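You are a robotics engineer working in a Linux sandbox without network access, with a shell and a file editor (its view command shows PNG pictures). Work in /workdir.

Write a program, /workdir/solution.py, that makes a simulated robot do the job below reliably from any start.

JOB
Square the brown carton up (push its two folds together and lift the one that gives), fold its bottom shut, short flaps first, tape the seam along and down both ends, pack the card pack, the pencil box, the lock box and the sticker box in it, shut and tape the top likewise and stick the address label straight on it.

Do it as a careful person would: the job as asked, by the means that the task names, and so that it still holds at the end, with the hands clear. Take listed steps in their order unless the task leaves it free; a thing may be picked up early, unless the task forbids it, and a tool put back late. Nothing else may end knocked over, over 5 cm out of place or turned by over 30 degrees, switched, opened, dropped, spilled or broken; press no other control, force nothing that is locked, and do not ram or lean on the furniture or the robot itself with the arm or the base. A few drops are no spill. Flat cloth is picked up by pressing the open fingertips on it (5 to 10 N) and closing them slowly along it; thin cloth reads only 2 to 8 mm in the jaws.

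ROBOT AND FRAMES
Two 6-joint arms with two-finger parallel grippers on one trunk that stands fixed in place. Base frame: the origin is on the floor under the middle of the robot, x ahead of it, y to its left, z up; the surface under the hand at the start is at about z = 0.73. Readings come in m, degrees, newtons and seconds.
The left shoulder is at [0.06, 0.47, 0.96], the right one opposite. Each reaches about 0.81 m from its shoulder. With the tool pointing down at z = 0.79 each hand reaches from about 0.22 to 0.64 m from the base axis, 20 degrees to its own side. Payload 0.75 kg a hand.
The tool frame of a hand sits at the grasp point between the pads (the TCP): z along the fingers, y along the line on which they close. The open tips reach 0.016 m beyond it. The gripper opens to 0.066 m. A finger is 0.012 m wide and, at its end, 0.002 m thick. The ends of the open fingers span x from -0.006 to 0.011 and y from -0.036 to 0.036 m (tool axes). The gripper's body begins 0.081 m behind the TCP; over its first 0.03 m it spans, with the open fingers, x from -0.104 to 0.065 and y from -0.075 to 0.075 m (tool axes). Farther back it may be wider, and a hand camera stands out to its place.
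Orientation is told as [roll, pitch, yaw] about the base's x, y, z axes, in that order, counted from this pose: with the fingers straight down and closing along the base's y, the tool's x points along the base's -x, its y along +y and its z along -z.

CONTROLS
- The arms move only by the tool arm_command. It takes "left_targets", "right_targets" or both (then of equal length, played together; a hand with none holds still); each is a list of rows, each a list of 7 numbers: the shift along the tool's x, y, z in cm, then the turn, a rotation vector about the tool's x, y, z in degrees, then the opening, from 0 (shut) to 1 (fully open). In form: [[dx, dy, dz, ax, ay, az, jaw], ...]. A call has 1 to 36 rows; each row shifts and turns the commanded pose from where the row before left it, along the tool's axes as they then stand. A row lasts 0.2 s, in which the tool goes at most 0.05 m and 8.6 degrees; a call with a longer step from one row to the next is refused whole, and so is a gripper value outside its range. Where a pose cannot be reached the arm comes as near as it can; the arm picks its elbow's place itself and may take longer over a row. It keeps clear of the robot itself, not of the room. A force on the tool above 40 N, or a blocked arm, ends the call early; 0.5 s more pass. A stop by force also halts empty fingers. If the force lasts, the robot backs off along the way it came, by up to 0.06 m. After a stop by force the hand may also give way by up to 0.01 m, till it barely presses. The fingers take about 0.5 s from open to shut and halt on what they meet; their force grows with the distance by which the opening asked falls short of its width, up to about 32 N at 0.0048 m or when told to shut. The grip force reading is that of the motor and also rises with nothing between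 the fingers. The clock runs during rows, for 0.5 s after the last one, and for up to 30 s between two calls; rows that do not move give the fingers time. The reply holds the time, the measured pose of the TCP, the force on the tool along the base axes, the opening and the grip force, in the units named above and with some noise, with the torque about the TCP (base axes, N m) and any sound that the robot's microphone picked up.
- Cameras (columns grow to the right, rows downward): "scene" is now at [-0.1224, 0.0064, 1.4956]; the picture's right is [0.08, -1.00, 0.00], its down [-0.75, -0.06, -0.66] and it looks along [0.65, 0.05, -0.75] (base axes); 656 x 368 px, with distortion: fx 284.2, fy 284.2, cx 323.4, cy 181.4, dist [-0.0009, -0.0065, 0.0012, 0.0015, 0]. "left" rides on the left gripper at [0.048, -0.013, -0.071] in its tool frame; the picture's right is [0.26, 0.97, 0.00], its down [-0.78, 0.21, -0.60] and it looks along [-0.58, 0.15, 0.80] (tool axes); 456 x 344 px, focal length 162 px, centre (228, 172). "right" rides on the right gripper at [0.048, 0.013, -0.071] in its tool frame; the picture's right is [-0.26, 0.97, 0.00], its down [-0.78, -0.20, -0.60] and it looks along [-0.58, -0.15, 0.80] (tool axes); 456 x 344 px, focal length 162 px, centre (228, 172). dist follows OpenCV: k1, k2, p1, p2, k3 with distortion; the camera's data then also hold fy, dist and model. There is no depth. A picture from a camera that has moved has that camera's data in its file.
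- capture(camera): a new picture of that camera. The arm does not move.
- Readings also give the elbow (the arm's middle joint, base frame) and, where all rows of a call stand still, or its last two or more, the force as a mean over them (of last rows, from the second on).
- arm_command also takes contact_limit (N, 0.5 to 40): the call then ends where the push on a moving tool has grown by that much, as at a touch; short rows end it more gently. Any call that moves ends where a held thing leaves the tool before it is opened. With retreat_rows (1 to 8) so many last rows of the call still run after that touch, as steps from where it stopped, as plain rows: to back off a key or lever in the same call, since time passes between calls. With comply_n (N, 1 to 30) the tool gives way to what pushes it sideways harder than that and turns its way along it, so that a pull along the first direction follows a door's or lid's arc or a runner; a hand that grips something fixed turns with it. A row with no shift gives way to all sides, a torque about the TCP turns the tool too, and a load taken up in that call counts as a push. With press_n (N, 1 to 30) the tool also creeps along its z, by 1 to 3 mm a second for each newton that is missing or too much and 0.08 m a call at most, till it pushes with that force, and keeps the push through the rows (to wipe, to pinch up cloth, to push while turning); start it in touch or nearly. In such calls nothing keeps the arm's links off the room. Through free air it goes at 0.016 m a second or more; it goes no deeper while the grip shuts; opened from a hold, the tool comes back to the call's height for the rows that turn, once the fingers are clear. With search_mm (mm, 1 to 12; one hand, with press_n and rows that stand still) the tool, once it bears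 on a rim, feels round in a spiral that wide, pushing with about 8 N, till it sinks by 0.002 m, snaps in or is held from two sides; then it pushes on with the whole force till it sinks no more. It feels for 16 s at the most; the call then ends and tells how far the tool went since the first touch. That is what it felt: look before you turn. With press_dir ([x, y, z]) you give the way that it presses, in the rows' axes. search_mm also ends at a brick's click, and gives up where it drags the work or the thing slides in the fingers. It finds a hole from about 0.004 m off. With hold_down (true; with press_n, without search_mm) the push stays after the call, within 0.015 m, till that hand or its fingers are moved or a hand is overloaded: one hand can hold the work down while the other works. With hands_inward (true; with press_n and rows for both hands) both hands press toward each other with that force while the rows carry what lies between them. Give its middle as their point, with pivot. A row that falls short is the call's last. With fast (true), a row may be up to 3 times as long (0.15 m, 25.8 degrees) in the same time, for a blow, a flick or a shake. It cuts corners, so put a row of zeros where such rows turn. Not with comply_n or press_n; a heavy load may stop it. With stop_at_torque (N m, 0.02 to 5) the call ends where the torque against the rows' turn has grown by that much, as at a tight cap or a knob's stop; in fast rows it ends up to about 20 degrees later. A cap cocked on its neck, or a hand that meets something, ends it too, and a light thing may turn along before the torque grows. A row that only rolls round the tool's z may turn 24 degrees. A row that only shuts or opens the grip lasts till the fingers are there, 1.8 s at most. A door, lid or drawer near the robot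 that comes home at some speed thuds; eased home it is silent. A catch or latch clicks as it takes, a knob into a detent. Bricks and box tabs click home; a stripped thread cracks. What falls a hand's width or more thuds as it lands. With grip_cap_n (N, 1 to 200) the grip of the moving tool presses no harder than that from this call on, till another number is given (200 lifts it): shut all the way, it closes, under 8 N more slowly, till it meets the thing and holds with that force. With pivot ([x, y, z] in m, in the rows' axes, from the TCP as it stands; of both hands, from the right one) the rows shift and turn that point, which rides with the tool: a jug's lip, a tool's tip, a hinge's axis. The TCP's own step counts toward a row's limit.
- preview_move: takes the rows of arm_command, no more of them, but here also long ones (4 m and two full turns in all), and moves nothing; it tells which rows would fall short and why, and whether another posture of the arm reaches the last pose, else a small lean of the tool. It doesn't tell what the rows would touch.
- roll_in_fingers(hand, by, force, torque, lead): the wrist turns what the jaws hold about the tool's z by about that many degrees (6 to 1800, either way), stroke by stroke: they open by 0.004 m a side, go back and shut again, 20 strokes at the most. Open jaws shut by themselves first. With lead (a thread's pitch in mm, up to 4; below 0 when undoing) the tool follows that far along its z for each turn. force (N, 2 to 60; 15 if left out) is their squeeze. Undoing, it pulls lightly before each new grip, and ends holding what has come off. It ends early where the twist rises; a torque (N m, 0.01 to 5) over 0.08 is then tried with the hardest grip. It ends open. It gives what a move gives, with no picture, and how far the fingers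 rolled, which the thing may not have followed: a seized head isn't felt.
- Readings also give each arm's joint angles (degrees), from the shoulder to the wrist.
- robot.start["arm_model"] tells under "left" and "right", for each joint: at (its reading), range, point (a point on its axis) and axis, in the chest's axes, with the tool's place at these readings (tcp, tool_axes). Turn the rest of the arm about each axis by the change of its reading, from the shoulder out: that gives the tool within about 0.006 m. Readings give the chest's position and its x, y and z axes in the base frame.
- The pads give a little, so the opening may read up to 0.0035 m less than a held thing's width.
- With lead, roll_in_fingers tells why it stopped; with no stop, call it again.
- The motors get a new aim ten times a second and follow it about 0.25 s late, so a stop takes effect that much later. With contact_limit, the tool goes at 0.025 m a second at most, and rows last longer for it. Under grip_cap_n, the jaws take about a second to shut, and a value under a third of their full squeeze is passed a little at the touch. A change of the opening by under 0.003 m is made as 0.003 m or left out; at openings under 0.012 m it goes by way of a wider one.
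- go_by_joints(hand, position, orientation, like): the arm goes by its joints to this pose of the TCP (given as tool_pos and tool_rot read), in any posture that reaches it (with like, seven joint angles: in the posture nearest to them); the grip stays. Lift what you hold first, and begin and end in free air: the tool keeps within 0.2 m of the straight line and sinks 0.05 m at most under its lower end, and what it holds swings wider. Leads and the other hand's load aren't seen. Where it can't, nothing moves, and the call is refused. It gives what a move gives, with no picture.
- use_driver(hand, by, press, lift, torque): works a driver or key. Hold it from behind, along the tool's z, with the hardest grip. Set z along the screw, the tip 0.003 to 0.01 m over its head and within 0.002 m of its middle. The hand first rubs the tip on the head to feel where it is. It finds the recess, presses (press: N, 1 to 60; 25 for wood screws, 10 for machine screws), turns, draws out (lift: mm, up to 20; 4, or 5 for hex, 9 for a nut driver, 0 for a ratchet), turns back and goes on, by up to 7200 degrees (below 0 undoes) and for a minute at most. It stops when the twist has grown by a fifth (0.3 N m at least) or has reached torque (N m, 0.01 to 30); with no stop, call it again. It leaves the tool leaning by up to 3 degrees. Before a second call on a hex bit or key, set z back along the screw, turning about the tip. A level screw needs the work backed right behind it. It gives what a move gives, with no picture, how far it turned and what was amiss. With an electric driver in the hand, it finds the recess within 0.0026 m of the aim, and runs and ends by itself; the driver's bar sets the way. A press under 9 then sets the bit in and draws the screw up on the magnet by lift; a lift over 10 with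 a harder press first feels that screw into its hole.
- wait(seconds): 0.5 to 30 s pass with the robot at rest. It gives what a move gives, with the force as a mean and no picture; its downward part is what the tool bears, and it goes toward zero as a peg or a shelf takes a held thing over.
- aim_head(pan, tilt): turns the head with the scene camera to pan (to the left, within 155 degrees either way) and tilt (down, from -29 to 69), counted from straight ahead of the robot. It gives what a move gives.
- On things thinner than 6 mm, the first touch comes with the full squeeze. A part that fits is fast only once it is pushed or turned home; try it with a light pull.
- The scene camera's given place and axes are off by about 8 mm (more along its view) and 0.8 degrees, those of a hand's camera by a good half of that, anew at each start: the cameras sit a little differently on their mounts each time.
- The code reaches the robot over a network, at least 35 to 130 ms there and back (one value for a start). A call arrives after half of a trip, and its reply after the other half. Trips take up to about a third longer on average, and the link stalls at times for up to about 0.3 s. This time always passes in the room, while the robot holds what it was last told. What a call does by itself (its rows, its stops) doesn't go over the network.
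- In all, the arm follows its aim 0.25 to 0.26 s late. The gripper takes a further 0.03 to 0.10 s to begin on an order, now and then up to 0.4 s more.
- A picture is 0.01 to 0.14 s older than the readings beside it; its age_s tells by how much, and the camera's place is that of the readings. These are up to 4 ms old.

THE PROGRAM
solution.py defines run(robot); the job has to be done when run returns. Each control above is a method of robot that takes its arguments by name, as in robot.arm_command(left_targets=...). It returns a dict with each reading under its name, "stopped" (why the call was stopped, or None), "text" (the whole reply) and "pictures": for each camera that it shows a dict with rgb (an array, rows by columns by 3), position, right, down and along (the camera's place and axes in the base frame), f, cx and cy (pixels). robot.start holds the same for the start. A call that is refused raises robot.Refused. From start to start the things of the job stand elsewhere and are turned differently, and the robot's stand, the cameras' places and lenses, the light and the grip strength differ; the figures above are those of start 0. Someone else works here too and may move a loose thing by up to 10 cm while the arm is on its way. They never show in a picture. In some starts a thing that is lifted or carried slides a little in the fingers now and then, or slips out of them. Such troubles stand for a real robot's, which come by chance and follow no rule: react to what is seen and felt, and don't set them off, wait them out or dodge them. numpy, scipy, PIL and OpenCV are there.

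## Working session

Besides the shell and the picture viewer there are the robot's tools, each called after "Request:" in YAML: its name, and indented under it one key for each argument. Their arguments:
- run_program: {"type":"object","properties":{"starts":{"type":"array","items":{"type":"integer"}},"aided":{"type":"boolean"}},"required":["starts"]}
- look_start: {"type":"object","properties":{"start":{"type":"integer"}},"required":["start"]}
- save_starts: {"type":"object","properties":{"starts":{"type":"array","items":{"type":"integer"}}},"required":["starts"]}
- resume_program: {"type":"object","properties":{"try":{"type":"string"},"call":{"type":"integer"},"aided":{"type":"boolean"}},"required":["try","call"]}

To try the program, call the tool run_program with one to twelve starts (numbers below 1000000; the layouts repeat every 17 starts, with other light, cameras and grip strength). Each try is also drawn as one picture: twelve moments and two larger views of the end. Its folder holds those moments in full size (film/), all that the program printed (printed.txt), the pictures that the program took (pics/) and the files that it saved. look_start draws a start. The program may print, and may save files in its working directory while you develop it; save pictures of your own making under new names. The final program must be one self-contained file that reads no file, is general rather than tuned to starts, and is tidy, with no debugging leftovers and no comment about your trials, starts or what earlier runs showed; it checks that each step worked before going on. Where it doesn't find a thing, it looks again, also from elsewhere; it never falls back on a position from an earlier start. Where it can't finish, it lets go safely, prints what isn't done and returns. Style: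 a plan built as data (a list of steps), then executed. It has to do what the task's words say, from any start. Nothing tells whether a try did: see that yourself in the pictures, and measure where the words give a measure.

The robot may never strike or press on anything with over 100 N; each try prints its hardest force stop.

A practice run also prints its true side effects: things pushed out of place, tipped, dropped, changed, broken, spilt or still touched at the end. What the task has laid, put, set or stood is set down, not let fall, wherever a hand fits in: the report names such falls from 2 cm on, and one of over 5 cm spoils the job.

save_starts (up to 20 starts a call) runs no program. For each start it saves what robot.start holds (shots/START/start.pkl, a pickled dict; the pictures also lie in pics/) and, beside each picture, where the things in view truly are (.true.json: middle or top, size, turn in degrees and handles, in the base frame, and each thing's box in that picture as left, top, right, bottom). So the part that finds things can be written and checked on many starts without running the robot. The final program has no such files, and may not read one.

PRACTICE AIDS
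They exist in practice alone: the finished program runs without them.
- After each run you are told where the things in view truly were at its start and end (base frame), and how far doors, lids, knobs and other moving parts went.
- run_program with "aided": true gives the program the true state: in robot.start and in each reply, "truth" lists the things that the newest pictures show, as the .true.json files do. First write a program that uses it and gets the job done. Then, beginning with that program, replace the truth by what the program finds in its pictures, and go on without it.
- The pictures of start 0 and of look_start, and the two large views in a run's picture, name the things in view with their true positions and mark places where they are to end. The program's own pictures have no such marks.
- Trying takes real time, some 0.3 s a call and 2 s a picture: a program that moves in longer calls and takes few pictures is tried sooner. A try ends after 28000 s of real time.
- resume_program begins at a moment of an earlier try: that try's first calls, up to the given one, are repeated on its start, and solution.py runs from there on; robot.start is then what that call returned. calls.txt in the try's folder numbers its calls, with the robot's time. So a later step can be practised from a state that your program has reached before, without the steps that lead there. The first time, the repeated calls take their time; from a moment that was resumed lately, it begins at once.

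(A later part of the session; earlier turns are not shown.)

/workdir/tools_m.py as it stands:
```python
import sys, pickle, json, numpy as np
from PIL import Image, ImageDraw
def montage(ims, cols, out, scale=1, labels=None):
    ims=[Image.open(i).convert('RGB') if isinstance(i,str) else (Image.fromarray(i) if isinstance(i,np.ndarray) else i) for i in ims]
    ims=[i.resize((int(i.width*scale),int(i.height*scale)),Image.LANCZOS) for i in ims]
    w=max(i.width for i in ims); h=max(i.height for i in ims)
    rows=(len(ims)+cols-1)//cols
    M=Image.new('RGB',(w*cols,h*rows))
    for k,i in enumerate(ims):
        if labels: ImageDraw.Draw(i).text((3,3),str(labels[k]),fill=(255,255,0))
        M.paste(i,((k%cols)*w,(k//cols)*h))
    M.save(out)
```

View /workdir/v/a.png

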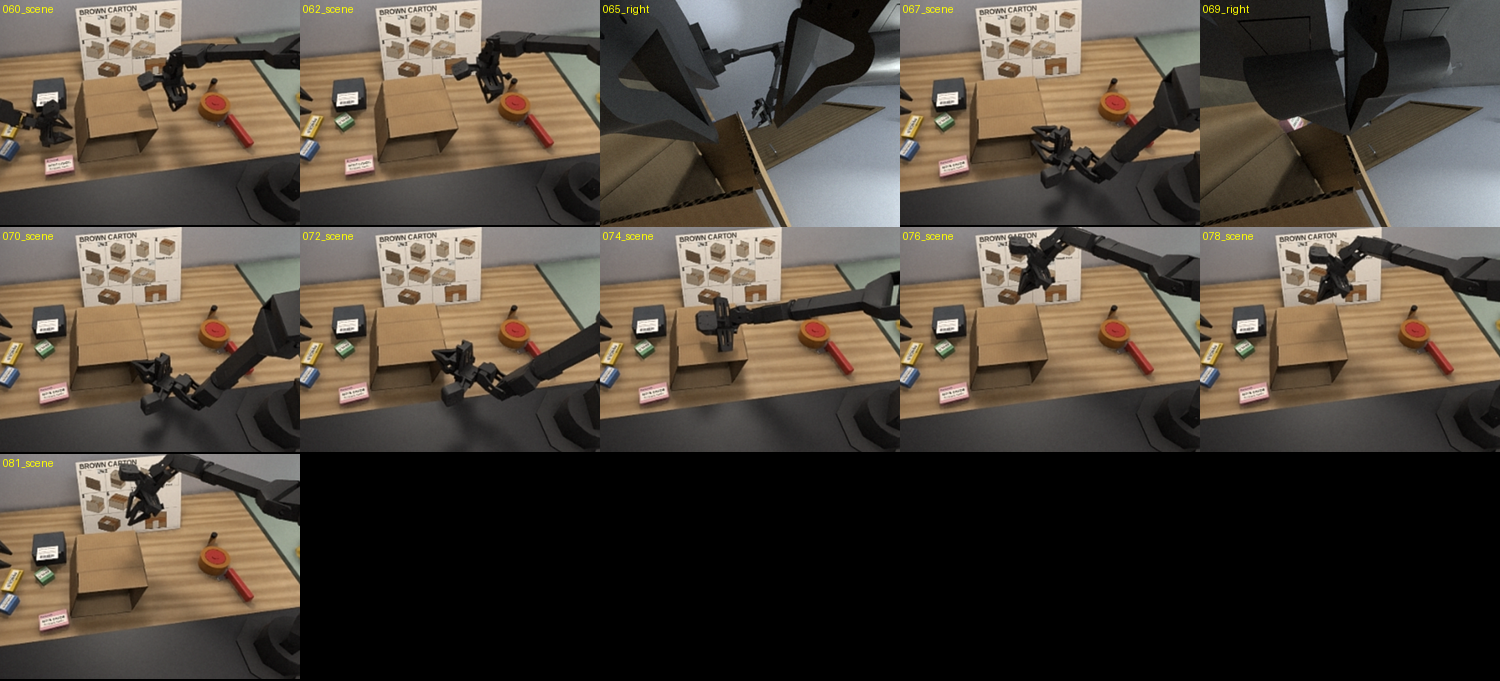

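```bash
cd /workdir; ls; ls dev; cat dev/lib1.py dev/kin.py dev/mot.py; cat mk.sh rs.sh last.sh
```

```text
__pycache__
dev
last.sh
mk.sh
pics
rs.sh
runs
shots
show.py
solution.py
start0
tools_m.py
v
an_cam.py
an_fric.py
an_kp.py
dump.py
e1.py
e10.py
e11.py
e12.py
e13.py
e14.py
e15.py
e16.py
e17.py
e18.py
e19.py
e2.py
e3.py
e4.py
e5.py
e6.py
e7.py
e8.py
e9.py
fake.py
kin.py
layouts.py
lib0.py
lib1.py
mot.py
vis0.py
import numpy as np, cv2, json, pickle, time
from scipy.spatial.transform import Rotation as Rot
R0=np.diag([-1.,1.,-1.])
def rpy(r,p,y): return Rot.from_euler('xyz',[r,p,y],degrees=True).as_matrix()@R0
def torpy(R): return Rot.from_matrix(R@R0).as_euler('xyz',degrees=True)
def pose(r,h): return np.array(r[h+'_tool_pos']), rpy(*r[h+'_tool_rot'])
def seg(p0,Ra,p1,Rb,jaw,step=0.04,ang=8.0,n=None):
    rv=Rot.from_matrix(Ra.T@Rb).as_rotvec()
    n=n or max(1,int(np.ceil(max(np.linalg.norm(p1-p0)/step,np.degrees(np.linalg.norm(rv))/ang))))
    rows=[];R=Ra
    for i in range(n):
        d=R.T@(p1-p0)/n
        rows.append([*(d*100),*(np.degrees(rv)/n),jaw]); R=R@Rot.from_rotvec(rv/n).as_matrix()
    return [[float(x) for x in r] for r in rows]
class Log:
    def __init__(s,robot):
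        s.robot=robot; s.items=[('start',{},s.strip(robot.start))]; s.Refused=robot.Refused; s.start=robot.start; s.t0=time.time()
    def strip(s,r):
        r=dict(r); r['pictures']={c:{k:v for k,v in p.items() if k!='rgb'} for c,p in r.get('pictures',{}).items()}
        return r
    def __getattr__(s,n):
        def f(**k):
            r=getattr(s.robot,n)(**k); s.items.append((n,k,s.strip(r))); return r
        return f
    def save(s):
        pickle.dump(s.items,open('log.pkl','wb'))
SIDE={'left':-1.0,'right':1.0}
UPPER,FORE,HAND,BEND=0.3059,0.3,0.1997,11.31
LIM=np.array([[-175,175],[-104,70],[2,178],[-175,175],[-105,126],[-175,175]],float)
def Rx(a): a=np.radians(a);c,s=np.cos(a),np.sin(a); return np.array([[1,0,0],[0,c,-s],[0,s,c]])
def Ry(a): a=np.radians(a);c,s=np.cos(a),np.sin(a); return np.array([[c,0,s],[0,1,0],[-s,0,c]])
def Rz(a): a=np.radians(a);c,s=np.cos(a),np.sin(a); return np.array([[c,-s,0],[s,c,0],[0,0,1]])
def shoulder(h): return np.array([0.06,-0.47*SIDE[h],0.96])
def joints(r,h): return np.delete(np.array(r[h+'_joint angles'],float),2)
def chain(h,q):
    s=SIDE[h]; W=Rz(s*q[0]); p0=shoulder(h)
    el=p0+UPPER*(W@Ry(q[1]+BEND))[:,2]; F=W@Ry(q[1]+q[2]); wr=el+FORE*F[:,2]
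    G=F@Rz(s*q[3])@Ry(q[4]); R=G@Rz(s*q[5])
    axes=np.array([[0,0,s],W[:,1],W[:,1],s*F[:,2],G[:,1],s*R[:,2]])
    return wr+HAND*R[:,2],R,np.array([p0,p0,el,wr,wr,wr]),axes
def fk(h,q): return chain(h,q)[:2]
def jac(h,q):
    p,R,pts,ax=chain(h,q)
    return np.vstack([np.cross(ax,p-pts).T,ax.T])
def wrap(a): return (np.asarray(a)+180.)%360.-180.
def ik(h,p,R,near=None):
    """returns joints (or None) and margin to limits in degrees"""
    s=SIDE[h]; w=p-HAND*R[:,2]-shoulder(h); d=np.linalg.norm(w)
    c=(d*d-UPPER**2-FORE**2)/(2*UPPER*FORE)
    if c>1: return None,-(d-UPPER-FORE)*500-5
    e=np.degrees(np.arccos(c)); q1=np.degrees(np.arctan2(w[1],w[0]))
    a=np.degrees(np.arctan2(np.hypot(w[0],w[1]),w[2])-np.arctan2(FORE*np.sin(np.radians(e)),UPPER+FORE*c))
    q2,q3=a-BEND,e+BEND
    M=(Rz(q1)@Ry(q2+q3)).T@R
    q5=np.degrees(np.arccos(np.clip(M[2,2],-1,1))); q4=np.degrees(np.arctan2(M[1,2],M[0,2])); q6=np.degrees(np.arctan2(M[2,1],-M[2,0]))
    sols=[np.array([s*q1,q2,q3,s*q4,q5,s*q6]),np.array([s*q1,q2,q3,s*wrap(q4+180),-q5,s*wrap(q6+180)])]
    if near is None: q=sols[0]
    else:
        for q in sols: q[[3,5]]=near[[3,5]]+wrap(q[[3,5]]-near[[3,5]])
        q=min(sols,key=lambda q:np.abs(q-near).sum())
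    return q,min((q-LIM[:,0]).min(),(LIM[:,1]-q).min(),e-10)
np.set_printoptions(precision=3,suppress=True,linewidth=190)
X,Y,Z=np.eye(3)
def unit(v): v=np.asarray(v,float); return v/np.linalg.norm(v)
def rotv(R): return Rot.from_matrix(R).as_rotvec(degrees=True)
def rotm(v): return Rot.from_rotvec(v,degrees=True).as_matrix()
def T(p=(0,0,0),R=np.eye(3)):
    M=np.eye(4); M[:3,:3]=R; M[:3,3]=p; return M
def inv(M): return T(-M[:3,:3].T@M[:3,3],M[:3,:3].T)
def app(M,p): return np.asarray(p,float)@M[:3,:3].T+M[:3,3]
def aim(z,y):
    z=unit(z); x=unit(np.cross(y,z)); return np.array([x,np.cross(z,x),z]).T
def mix(A,B,f): return T(A[:3,3]+(B[:3,3]-A[:3,3])*f,A[:3,:3]@rotm(rotv(A[:3,:3].T@B[:3,:3])*f))
def dist(A,B): return np.linalg.norm(A[:3,3]-B[:3,3]),np.linalg.norm(rotv(A[:3,:3].T@B[:3,:3]))
def sh(M,d): return T(M[:3,3]+np.asarray(d,float),M[:3,:3])
class Unreachable(Exception): pass
class Bot:
    def __init__(s,robot):
        s.robot=robot; s.marks={}; s.mem={}; s.r=robot.start; s.truth={}; s.note(robot.start)
        s.cmd={h:s.at(h) for h in SIDE}; s.jaw={h:min(1,s.r[h+'_finger_gap']/0.0659) for h in SIDE}; s.verbose=True; s.n=0
    def note(s,r):
        if 'truth' in r:
            s.fresh={t['name']:t for t in r['truth']}; s.truth.update(s.fresh)
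    def call(s,name,**k):
        r=getattr(s.robot,name)(**k); s.note(r); s.n+=1
        if 't' in r: s.r=r
        s.mark()
        for l in r['text'].split('\n'):
            if ':' not in l and l!='taken' or 'sound' in l or 'micro' in l or 'heard' in l: print('   !',l)
        return r
    def mark(s): s.marks[s.n]=pickle.dumps({k:v for k,v in s.__dict__.items() if k in('cmd','jaw','truth','fresh','n','mem')})
    def at(s,h): return T(*pose(s.r,h))
    def q(s,h): return joints(s.r,h)
    def force(s,h): return np.array(s.r[h+'_ft_force'])
    def gap(s,h): return s.r[h+'_finger_gap']
    def pic(s,c): return s.call('capture',camera=c)['pictures'][c]
    def play(s,paths,jaws=None,check=True,tag='',**opt):
        """paths: hand -> list of poses, one per row"""
        n=max(len(p) for p in paths.values()); jaws=jaws or {}
        paths={h:list(p)+[p[-1]]*(n-len(p)) for h,p in paths.items()}
        if check:
            for h,p in paths.items():
                q=s.q(h)
                for i,M in enumerate(p):
                    q2,m=ik(h,M[:3,3],M[:3,:3],q)
                    if m<0: raise Unreachable(f'{h} {tag} row {i}/{n} {M[:3,3]} {q2} {m:.1f}')
                    q=q2
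        for a in range(0,n,36):
            args={};before=dict(s.cmd)
            for h,p in paths.items():
                rows=[];M=s.cmd[h]; J=jaws.get(h,s.jaw[h]); J=[J]*n if np.isscalar(J) else list(J)+[J[-1]]*(n-len(J))
                for N,j in zip(p[a:a+36],J[a:a+36]):
                    D=inv(M)@N; rows.append([float(v) for v in (*D[:3,3]*100,*rotv(D[:3,:3]),j)]); M=N
                args[h+'_targets']=rows; s.cmd[h]=M; s.jaw[h]=rows[-1][6]
            r=s.call('arm_command',**args,**opt)
            if r['stopped']:
                if 'as was asked' not in r['stopped']: print('   STOP',r['stopped'][:90])
                for h,p in paths.items():
                    if 'now the measured' in r['stopped']: s.cmd[h]=s.at(h); continue
                    c=[before[h]]+p[a:a+36]; c=[mix(A,B,f) for A,B in zip(c,c[1:]) for f in np.linspace(0,1,11)]
                    s.cmd[h]=min(c,key=lambda M:np.dot(dist(M,s.at(h)),(1,0.002)))
                if 'held thing left' in r['stopped'] and not opt.get('contact_limit'):
                    k=a+int(r['stopped'].split('row ')[1].split()[0].strip(':'))-1
                    rest={h:s.dense(h,[p[k]])+p[k+1:] for h,p in paths.items()}
                    return s.play(rest,{h:j if np.isscalar(j) else j[-1] for h,j in jaws.items()},check,tag,**opt)
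                break
        s.mark()
        if s.verbose:
            for h in paths:
                f=lambda v:','.join(f'{x:.0f}' for x in v)
                print(f"#{s.n} {s.r['t']:.0f}s {tag} {h[0]} at {f(s.at(h)[:3,3]*1000)} err {f((s.at(h)-s.cmd[h])[:3,3]*1000)} F {f(s.force(h))} gap {s.gap(h)*1000:.1f} q {f(s.q(h))}")
        return not r['stopped']
    def dense(s,h,way,step=0.04,turn=8.):
        out=[];M=s.cmd[h]
        for N in way:
            d,a=dist(M,N); n=max(1,int(np.ceil(max(d/step,a/turn)-1e-6))); out+=[mix(M,N,(i+1)/n) for i in range(n)]; M=N
        return out
    def move(s,h,*way,step=0.04,turn=8.,jaw=None,hold=0,**opt):
        p=s.dense(h,way,step,turn); return s.play({h:p+[p[-1]]*hold},None if jaw is None else {h:jaw},**opt)
    def move2(s,L,R,step=0.04,turn=8.,jaws=None,hold=0,**opt):
        out={'left':[],'right':[]}; A,B=s.cmd['left'],s.cmd['right']
        for A2,B2 in zip(L,R):
            n=max(1,int(np.ceil(max(*np.divide(dist(A,A2),(step,turn)),*np.divide(dist(B,B2),(step,turn)))-1e-6)))
            out['left']+=[mix(A,A2,(i+1)/n) for i in range(n)]; out['right']+=[mix(B,B2,(i+1)/n) for i in range(n)]; A,B=A2,B2
        return s.play({h:p+[p[-1]]*hold for h,p in out.items()},jaws,**opt)
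    def jpath(s,h,M,like=None,step=0.04,turn=8.):
        q0=ik(h,s.cmd[h][:3,3],s.cmd[h][:3,:3],s.q(h))[0]; q1,m=ik(h,M[:3,3],M[:3,:3],like)
        if m<0: raise Unreachable(f'{h} {M[:3,3]} {q1} {m:.1f}')
        if q0 is None: q0=s.q(h)
        n=1
        while True:
            P=[T(*fk(h,q0+(q1-q0)*i/n)) for i in range(n+1)]
            if all(d<=step and a<=turn for d,a in(dist(A,B) for A,B in zip([s.cmd[h]]+P[1:],P[1:]))) and np.abs(q1-q0).max()/n<=10: return P[1:]
            n+=1
    def swing(s,h,M,like=None,jaw=None,step=0.04,turn=8.,**opt):
        return s.play({h:s.jpath(h,M,like,step,turn)},None if jaw is None else {h:jaw},check=False,**opt)
    def grip(s,h,j,rows=3,**opt): return s.play({h:[s.cmd[h]]*rows},{h:j},check=False,**opt)
    def state(s,tag=''):
        o=[]
        for n,t in s.fresh.items():
            if 'now' in t:
                if 'flap' in n and abs(t['now'])<1.5 or 'back wall' in n and 'brown carton left wall' in s.fresh or 'right wall' in n and 'brown carton left wall' in s.fresh: continue
                o.append(''.join(w[0] for w in n.split()[2:]).upper()+f"={t['now']:.0f}")
            elif n in('brown carton','brown carton inside') or ('tape' in n and (n!='red tape gun' or t.get('tilt'))): o.append(f"{n.split()[-1]}{t.get('centre',t.get('top'))} y{t.get('yaw')} t{t.get('tilt','')}")
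        print('   TRUE',tag,' '.join(sorted(o)))
def look_from(h,eye,target,up=Z):
    """tool pose that puts the hand camera at eye, looking at target a little below the fingertips"""
    s=SIDE[h]; a=unit(np.subtract(target,eye)); r=unit(np.cross(up,a)); C=np.array([r,np.cross(a,r),a]).T
    Ct=np.array([unit([-.26*s,.97,0]),unit([-.78,-.2*s,-.6]),unit([-.58,-.15*s,.8])]).T; u,_,v=np.linalg.svd(Ct); Ct=u@v
    R=C@Rx(-14)@Ct.T
    return T(np.array(eye)-R@[.048,.013*s,-.071],R)
def run(robot):
    robot=Log(robot); b=Bot(robot); robot.bot=b
    if 'INIT' in globals():
        import base64; b.__dict__.update(pickle.loads(base64.b64decode(INIT)))
    try: body(b)
    except Exception:
        import traceback; traceback.print_exc(file=__import__('sys').stdout)
    finally: robot.save(); pickle.dump(b.marks,open('marks.pkl','wb')); print('real',round(time.time()-robot.t0),' '*1800)
def true_gun(b,guess):
    from scipy.optimize import least_squares
    g=b.fresh['red tape gun']; d=np.subtract(g['handles'][0],g['centre'])
    def res(v):
        R=rotm(v)@guess
        return np.r_[(R@[-.0937,-.017,0]-d)*1000,wrap(np.degrees(np.arctan2(R[1,0],R[0,0]))-g['yaw'])*np.hypot(R[0,0],R[1,0])*2,(np.degrees(np.arccos(R[2,2]))-g['tilt'])*2,v*.01]
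    r=least_squares(res,np.zeros(3)); return T(g['centre'],rotm(r.x)@guess)
def flat_frame(b):
    w=b.truth['brown carton left wall']; c=b.truth['brown carton inside']; R=Rz(c['yaw']+90)
    return T(np.array([*c['top'][:2],0.73])+R@[0.04,0,0],R)
def tip(p,R,off=(0,0,.016)): return T(np.asarray(p,float)-R@off,R)
def snap(b,*cams):
    for c in cams or ['scene']: b.pic(c)
    b.state()

def touch(b,h,d,limit=6,step=.003,tag='touch'):
    hit=not b.move(h,sh(b.cmd[h],d),step=step,contact_limit=limit,tag=tag)
    return hit
def carton(b):
    """frame at the front wall's middle: x to the top flaps, y to the left wall"""
    c=b.truth['brown carton inside']; R=Rz(c['yaw']+90); return T(np.array([*c['top'][:2],0.73])+R@[0.04,0,0],R)

def wall(b):
    for n in('left wall','right wall'):
        if 'brown carton '+n in b.fresh: return b.fresh['brown carton '+n]['now']
    return 180-b.fresh['brown carton back wall']['now']
def tube(b):
    """front wall frame of the lying tube, from the truth"""
    c=b.fresh.get('brown carton')
    return T([*c['centre'][:2],.73],Rz(c['yaw']+90)) if c else carton(b)
def stand(b):
    """frame of a standing carton from the truth: origin on the table under its middle, y along the seam, z up"""
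    f=b.truth; g=lambda n:np.array(f['brown carton '+n]['centre'])
    l,r=g('left wall'),g('right wall'); y=unit((l-r)*[1,1,0])
    return T([*(l+r)[:2]/2,.73],np.array([np.cross(y,Z),y,Z]).T)
def other(q): return np.array([*q[:3],wrap(q[3]+180),-q[4],wrap(q[5]+180)])
def solve(h,M,near=None): return ik(h,M[:3,3],M[:3,:3],near)[0]
#!/bin/bash
cd /workdir; cat dev/lib1.py dev/kin.py dev/mot.py "$@" > solution.py; python3 -m py_compile solution.py
#!/bin/bash
# rs.sh RUN CALL files... : build solution.py with the Bot state of that call
cd /workdir; r=$1; c=$2; shift 2; ./mk.sh "$@"
python3 - <<PY
import pickle,base64,glob
m=pickle.load(open(glob.glob('runs/$r*')[0]+'/marks.pkl','rb'))[$c]
open('solution.py','a').write('\nINIT=%r\n'%base64.b64encode(m).decode())
PY
#!/bin/bash
d=$(ls -d /workdir/runs/* | sort -t/ -k4 -n | tail -1); cat $d/printed.txt | sed 's/ M \[[^]]*\]//; s/ tNone//; s/  */ /g; s/\[ /[/g; s/ \]/]/g' | cut -c1-${1:-200}
```

```bash
cd /workdir; cat dev/e13.py; echo ------; cat dev/e19.py; echo -----; cat dev/e1.py; echo ----; cat dev/e2.py; cat show.py
```

```text
def body(b):
    C=flat_frame(b)
    b.call('aim_head',pan=-8,tilt=52)
    RL=lambda t:Rz(-90)@Ry(-t)@R0; RR=lambda t:Rz(90)@Ry(-t)@R0
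    cor=(-.006,0,.016)
    L=lambda y,z,t: C@tip([0,y,z],RL(t),cor); R=lambda y,z,t: C@tip([0,y,z],RR(t),cor)
    D=lambda y,z: C@tip([0,y,z],Rz(45)@R0)
    b.swing('right',D(-.09,.05),tag='over'); b.move('right',D(-.09,.003),step=.008,tag='press'); b.move('right',D(-.045,.003),step=.008,tag='drag')
    b.move('right',D(-.045,.06),tag='up'); b.pic('scene'); C=flat_frame(b)
    tl,tr=13,22
    b.play({'left':b.jpath('left',L(.12,.05,tl)),'right':b.jpath('right',R(-.275,.05,tr))},{'left':.7,'right':.7},tag='over')
    b.move2([L(.118,.04,tl),L(.118,.022,tl)],[R(-.27,.04,tr),R(-.27,.027,tr)],step=.012,tag='down')
    touch(b,'left',[0,0,-.035]); touch(b,'right',[0,0,-.035])
    zl=app(inv(C)@b.at('left'),cor)[2]; zr=app(inv(C)@b.at('right'),cor)[2]
    b.move2([L(.095,zl,tl)],[R(-.257,zr+.001,tr)],step=.005,tag='in')
    b.move('right',R(-.247,zr+.013,tr),R(-.239,zr+.041,tr),step=.005,tag='lift')
    for k in range(8):
        snap(b); th=b.fresh['brown carton left wall']['now']
        if th>8: break
        b.move('right',sh(b.cmd['right'],[-.001,.006,0.001]),step=.003)
    else: return
    def both(th,psi,tl,tr,push,up):
        u=np.array([np.cos(np.radians(psi)),np.sin(np.radians(psi))]); a=np.radians(th-psi); w=np.array([-np.cos(a),np.sin(a)])
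        H=np.array([-.105,.004]); pl=H+.21*u; pr=H+.15*w; d=unit(pl-pr)*push/2
        return L(*(pl-d+[0,zl+up-.004]),tl),R(*(pr+d+[0,zr+up-.012]),tr)
    def go(a,c,n,tag):
        P=[both(*(np.array(a)+(np.array(c)-a)*(i+1)/n)) for i in range(n)]
        b.move2([p[0] for p in P],[p[1] for p in P],step=.008,turn=4,tag=tag); snap(b); return c
    s=(35,0,20,20,.015,0); go(s,s,1,'35')
    s=go(s,(80,0,45,10,.01,0),4,'80'); snap(b,'left','right')
    s=go(s,(105,12,55,0,.01,.006),4,'105'); snap(b,'left','right')
    s=go(s,(135,25,70,0,.01,.008),4,'135'); snap(b,'left','right')
    s=go(s,(110,8,60,0,.01,.006),4,'110')
    s=go(s,(90,0,50,0,.0,.002),3,'90')
    s=go(s,(70,0,50,0,-.02,.002),2,'off')
    b.call('wait',seconds=5); snap(b)
    s=go(s,(50,0,50,0,-.03,.002),2,'off')
    b.call('wait',seconds=20); snap(b)
------
def body(b):
    b.move2([sh(b.cmd['left'],[0,.02,.02]),sh(b.cmd['left'],[0,.15,.2])],[sh(b.cmd['right'],[0,-.02,.01]),sh(b.cmd['right'],[0,-.04,.04])])
    b.pic('scene'); C=tube(b); th=np.radians(wall(b))
    G=T([-.122+.006,-.01,.004+.15*np.sin(th)+.002],Ry(12)@Rz(38)@aim(X,-Z))
    P=sh(C@G,C[:3,:3]@[0,-.15*np.cos(th),0]); back=P@T([0,0,-.045])
    q=other(solve('right',back)); print(q)
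    b.swing('right',sh(back,[0,0,.04]),like=q,jaw=.8,tag='over'); b.move('right',back,P,step=.012,tag='in'); snap(b,'right','scene')
    b.grip('right',0,tag='pinch'); snap(b,'right','scene')
    b.move('right',sh(P,[0,0,.06]),step=.012,tag='lift'); snap(b)
    E=T([.41+.077,-.07,.73+.122+.116],Ry(90)@Rz(38)@aim(X,-Z)); Eu=sh(E,[0,0,.035])
    p=b.jpath('right',Eu,like=solve('right',Eu),step=.02,turn=5); n=len(p)
    p=[sh(M,[0,0,.05*np.sin(np.pi*(i+1)/n)]) for i,M in enumerate(p)] if 0 else p
    b.play({'right':p[:n//2]},check=False,tag='turn'); snap(b); b.play({'right':p[n//2:]},check=False,tag='turn'); snap(b)
    b.move('right',E,step=.008,tag='down'); snap(b)
    b.grip('right',.5); b.move('right',E@T([0,0,-.05]),step=.015,tag='off'); snap(b)
-----
def body(b):
    g=b.truth['red tape gun']; G=T(g['centre'],Rz(g['yaw']))
    H=T([-0.058,-0.017,-0.002],Ry(-20)@R0)
    b.call('aim_head',pan=-25,tilt=45)
    b.move('right',sh(G@H,[0,0,.12]),tag='over'); b.move('right',sh(G@H,[0,0,.05]),tag='over'); b.pic('right')
    b.move('right',G@H,step=.01,tag='down'); b.pic('right')
    b.grip('right',0,tag='grip'); b.pic('right'); b.pic('scene'); b.state()
    b.move('right',sh(G@H,[0,0,.06]),step=.01,tag='lift'); b.pic('right'); b.pic('scene'); b.state()
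    b.move('right',sh(G@H,[0,0,.25]),tag='lift')
    def gun(p,tilt,head=120):
        R=Rz(head)@np.array([-X,Z,Y]).T@Rz(-tilt)
        return T(np.array(p)-R@[.141,-.05,0],R)@H
    b.swing('right',gun([.53,-.33,.86],50),tag='turn'); b.pic('right'); b.pic('scene'); b.state()
    b.swing('left',look_from('left',[.52,.06,.88],[.53,-.33,.8]),tag='look'); b.pic('left')
    b.move('right',gun([.53,-.33,.78],50),tag='low'); b.pic('left')
    for z in (.765,.755,.75,.745):
        b.move('right',gun([.53,-.33,z],50),step=.004,tag='press'); b.pic('left'); b.state()
    for d in (.02,.06,.1):
        b.move('right',gun([.53-d*.5,-.33+d*.866,.745],50),step=.005,tag='pull'); b.pic('left'); b.pic('scene'); b.state()
    b.move('right',gun([.53-.12*.5,-.33+.12*.866,.79],50),step=.005,tag='raise'); b.pic('left'); b.pic('scene'); b.pic('right'); b.state()
    print(b.fresh.keys())
----
def body(b):
    b.jaw['right']=0
    b.pic('scene')
    H=T([-0.058,-0.017,-0.002],Ry(-45)@R0)
    G=true_gun(b,(b.at('right')@inv(H))[:3,:3]); H=inv(G)@b.at('right'); print('H',H[:3,3],rotv(H[:3,:3]@R0))
    def gun(p,tilt,head=100):
        R=Rz(head)@np.array([-X,Z,Y]).T@Rz(-tilt)
        return T(np.array(p)-R@[.141,-.05,0],R)@H
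    def st():
        b.pic('left')
        if 'red tape gun' not in b.fresh: b.pic('scene')
        if 'red tape gun' in b.fresh:
            G=true_gun(b,(b.at('right')@inv(H))[:3,:3]); K=inv(G)@b.at('right'); print('   roller',app(G,[.141,-.05,0]),'gx',G[:3,0],'H',K[:3,3],rotv(K[:3,:3]@H[:3,:3].T).round(1),b.fresh.get('brown carton',{}).get('centre'),[n for n in b.fresh if 'tape' in n or 'strip' in n])
    P=lambda d,z:[.48-d*.174,-.42+d*.985,z]
    b.swing('right',gun(P(0,.8),50),like=b.q('right'),tag='turn')
    b.swing('left',look_from('left',[.49,0.0,.86],[.47,-.33,.74]),tag='look'); st()
    for z in (.77,.755,.745,.735):
        b.move('right',gun(P(0,z),50),step=.004,tag='press'); st()
    for d in (.02,.06,.12):
        b.move('right',gun(P(d,.738),50),step=.005,tag='pull'); st()
    b.move('right',gun(P(.14,.79),50),step=.005,tag='raise'); st(); b.pic('scene')
    b.move('right',gun(P(.16,.82),50),step=.005,tag='raise'); st(); b.pic('scene')
    print(b.fresh.keys())
"""python3 show.py RUN(-1=last) 'regex' cols scale [crop x0,y0,x1,y1 for scene] -> v/a.png"""
import sys,glob,re
from tools_m import *
runs=sorted(glob.glob('/workdir/runs/*'),key=lambda s:int(s.split('/')[-1].split('_')[0]))
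a=sys.argv[1]; d=runs[int(a)] if a.startswith('-') else [r for r in runs if r.split('/')[-1].startswith(a.zfill(3)+'_')][0]
f=[x for x in sorted(glob.glob(d+'/pics/*.png'),key=lambda s:int(s.split('/')[-1].split('_')[0])) if re.search(sys.argv[2],x.split('/')[-1])]
import os
if os.environ.get('S'): f=eval('f['+os.environ['S']+']')
crop=eval(sys.argv[5]) if len(sys.argv)>5 else None
ims=[]
for x in f:
    im=Image.open(x)
    if 'scene' not in x: im=im.rotate(180)
    if crop and ('scene' in x or not any('scene' in y for y in f)): im=im.crop(crop)
    if 'scene' in x and crop and any('scene' not in y for y in f): im=im.resize((456,int(456*im.height/im.width)),Image.LANCZOS)
    ims.append(im)
montage(ims,int(sys.argv[3]),'/workdir/v/'+os.environ.get('O','a')+'.png',float(sys.argv[4]),[x.split('/')[-1][:-4] for x in f]); print(d,len(f))
```

View /workdir/start0/pics/000_scene.png

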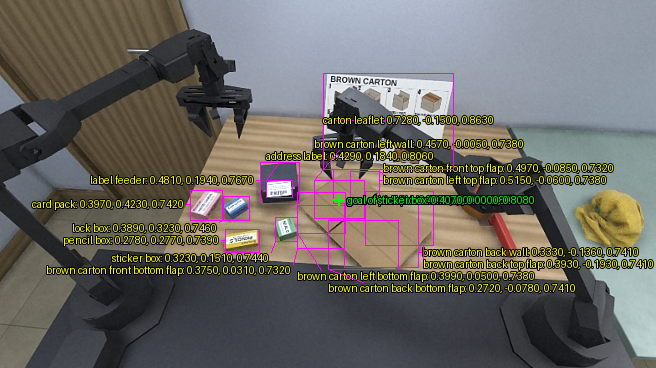

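```bash
cd /workdir; ls runs; ls runs/029*; cat shots/0/pics/000_scene.true.json | python3 -c "
import json,sys
d=json.load(sys.stdin)
for t in (d if isinstance(d,list) else d.get('things',d)): print(t)
"; ls shots/0/pics; ./last.sh 220
```

```text
002_start7
003_start7
004_start7
005_start7
006_start12
007_start12
008_start12
009_start12
009_start3
010_start12
011_start12
012_start12
013_start12
014_start12
015_start12
016_start12
017_start12
018_start12
019_start12
020_start12
021_start12
022_start12
023_start12
024_start12
025_start12
026_start12
027_start12
028_start12
029_start12
calls.txt
film
film.png
log.pkl
marks.pkl
pics
printed.txt
solution.py
{'name': 'card pack', 'centre': [0.397, 0.423, 0.742], 'size': [0.092, 0.056, 0.024], 'yaw': -14.0, 'tilt': 0, 'foot_top_z': [0.73, 0.754], 'box': [190, 190, 222, 220]}
{'name': 'brown carton inside', 'top': [0.407, 0.0, 0.808], 'size': [0.198, 0.138], 'yaw': -134.0}
{'name': 'pencil box', 'centre': [0.278, 0.277, 0.739], 'size': [0.096, 0.046, 0.018], 'yaw': 106.0, 'tilt': 0, 'foot_top_z': [0.73, 0.748], 'box': [225, 229, 259, 252]}
{'name': 'lock box', 'centre': [0.389, 0.323, 0.746], 'size': [0.062, 0.042, 0.032], 'yaw': -43.0, 'tilt': 0, 'foot_top_z': [0.73, 0.762], 'box': [223, 196, 249, 220]}
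{'name': 'sticker box', 'centre': [0.323, 0.151, 0.744], 'size': [0.054, 0.054, 0.028], 'yaw': -155.0, 'tilt': 0, 'foot_top_z': [0.73, 0.758], 'box': [275, 217, 297, 241]}
{'name': 'address label', 'centre': [0.429, 0.184, 0.806], 'size': [0.076, 0.06, 0.0], 'yaw': -79.0, 'tilt': 0, 'foot_top_z': [0.805, 0.806], 'box': [266, 180, 292, 197]}
{'name': 'brown carton front bottom flap', 'centre': [0.375, 0.031, 0.732], 'handles': [[0.377, 0.076, 0.732]], 'moves': 'turns', 'axis': [0.69, 0.72, 0.0], 'pivot': [0.403, 0.004, 0.732], 'now': 0.0, 'shut_open': [90.0, 0.0], 'box': [297, 205, 344, 248]}
{'name': 'brown carton left bottom flap', 'centre': [0.399, 0.05, 0.738], 'handles': [[0.361, 0.053, 0.739]], 'moves': 'turns', 'axis': [-0.69, -0.72, 0.03], 'pivot': [0.427, 0.024, 0.738], 'now': 0.0, 'shut_open': [90.0, 0.0], 'box': [297, 192, 345, 233]}
{'name': 'brown carton back bottom flap', 'centre': [0.272, -0.078, 0.741], 'handles': [[0.227, -0.082, 0.741]], 'moves': 'turns', 'axis': [-0.69, -0.72, 0.0], 'pivot': [0.3, -0.104, 0.741], 'now': 0.0, 'shut_open': [90.0, 0.0], 'box': [328, 220, 398, 269]}
{'name': 'brown carton left wall', 'centre': [0.457, -0.005, 0.738], 'moves': 'turns', 'axis': [-0.72, 0.69, 0.0], 'pivot': [0.405, -0.06, 0.739], 'now': 2.0, 'shut_open': [90.0, 0.0], 'box': [314, 180, 364, 218]}
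{'name': 'brown carton back wall', 'centre': [0.333, -0.136, 0.741], 'moves': 'turns', 'axis': [-0.72, 0.69, 0.0], 'pivot': [0.26, -0.212, 0.739], 'now': 178.0, 'shut_open': [90.0, 0.0], 'box': [344, 203, 418, 267]}
{'name': 'brown carton left top flap', 'centre': [0.515, -0.06, 0.738], 'handles': [[0.536, -0.081, 0.738]], 'moves': 'turns', 'axis': [0.69, 0.72, -0.03], 'pivot': [0.487, -0.034, 0.738], 'now': 0.0, 'shut_open': [90.0, 0.0], 'box': [333, 169, 379, 203]}
{'name': 'brown carton front top flap', 'centre': [0.497, -0.085, 0.732], 'handles': [[0.518, -0.105, 0.732]], 'moves': 'turns', 'axis': [-0.69, -0.72, 0.0], 'pivot': [0.469, -0.058, 0.732], 'now': 0.0, 'shut_open': [90.0, 0.0], 'box': [350, 171, 379, 203]}
{'name': 'brown carton back top flap', 'centre': [0.393, -0.193, 0.741], 'handles': [[0.415, -0.214, 0.741]], 'moves': 'turns', 'axis': [0.69, 0.72, 0.0], 'pivot': [0.366, -0.167, 0.741], 'now': 0.0, 'shut_open': [90.0, 0.0], 'box': [365, 191, 433, 245]}
{'name': 'label feeder', 'centre': [0.481, 0.194, 0.767], 'size': [0.12, 0.118, 0.075], 'yaw': -79.0, 'tilt': 0, 'foot_top_z': [0.73, 0.805], 'box': [260, 162, 299, 203]}
{'name': 'carton leaflet', 'centre': [0.728, -0.15, 0.863], 'size': [0.42, 0.193, 0.265], 'yaw': -93.0, 'tilt': 0, 'foot_top_z': [0.73, 0.995], 'box': [323, 73, 453, 169]}
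000_left.json
000_left.png
000_left.true.json
000_right.json
000_right.png
000_right.true.json
000_scene.json
000_scene.png
000_scene.true.json
#48 78s l at 398,242,931 err -0,-1,-3 F 3,-1,-2 gap 45.9 q 12,10,118,61,59,-116
#48 78s r at 393,-301,901 err 1,2,-7 F 1,2,-2 gap 45.9 q 27,10,108,1,62,-62
[76.734 22.778 147.39 38.549 -72.797 -88.738]
#50 81s over r at 270,-126,929 err 7,1,4 F 1,1,2 gap 52.9 q 76,12,147,40,-65,-95
#51 83s in r at 269,-130,895 err -28,-31,17 F -2,-5,9 gap 52.9 q 76,21,147,38,-72,-90
 TRUE LW=73 RBF=2 carton[0.409, -0.016, 0.732] y-91.0 t0 inside[0.369, -0.015, 0.808] y-91.0 t
#54 84s pinch r at 270,-129,895 err -27,-30,17 F -1,-5,11 gap 0.0 q 76,22,147,38,-73,-89
 TRUE LW=73 RBF=2 carton[0.409, -0.016, 0.732] y-91.0 t0 inside[0.369, -0.015, 0.808] y-91.0 t
#57 86s lift r at 269,-129,947 err -28,-29,9 F 2,3,-5 gap 0.0 q 76,8,148,42,-62,-100
 TRUE LW=73 RBF=2 carton[0.409, -0.016, 0.732] y-91.0 t0 inside[0.369, -0.015, 0.808] y-91.0 t
#59 89s turn r at 377,-41,937 err -33,-31,11 F -4,-3,2 gap 0.0 q 53,14,112,38,1,-83
 TRUE LW=73 RBF=2 carton[0.409, -0.016, 0.732] y-91.0 t0 inside[0.369, -0.015, 0.808] y-91.0 t
#61 92s turn r at 455,-101,1013 err -32,-31,10 F -7,-5,-2 gap 0.0 q 32,22,77,36,64,-70
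 TRUE LW=73 RBF=2 carton[0.409, -0.016, 0.732] y-91.0 t0 inside[0.369, -0.015, 0.808] y-91.0 t
#63 94s down r at 458,-100,984 err -29,-30,16 F 0,0,3 gap 0.0 q 32,24,80,38,59,-73
 TRUE LW=73 RBF=2 carton[0.409, -0.016, 0.732] y-91.0 t0 inside[0.369, -0.015, 0.808] y-91.0 t
#65 95s r at 458,-100,983 err -29,-30,15 F -2,-1,2 gap 32.9 q 32,24,80,38,59,-73
#66 97s off r at 457,-129,1008 err -30,-29,1 F 3,2,-2 gap 32.9 q 29,20,80,37,65,-73
 TRUE LW=73 RBF=2 carton[0.409, -0.016, 0.732] y-91.0 t0 inside[0.369, -0.015, 0.808] y-91.0 t
real 28 
```

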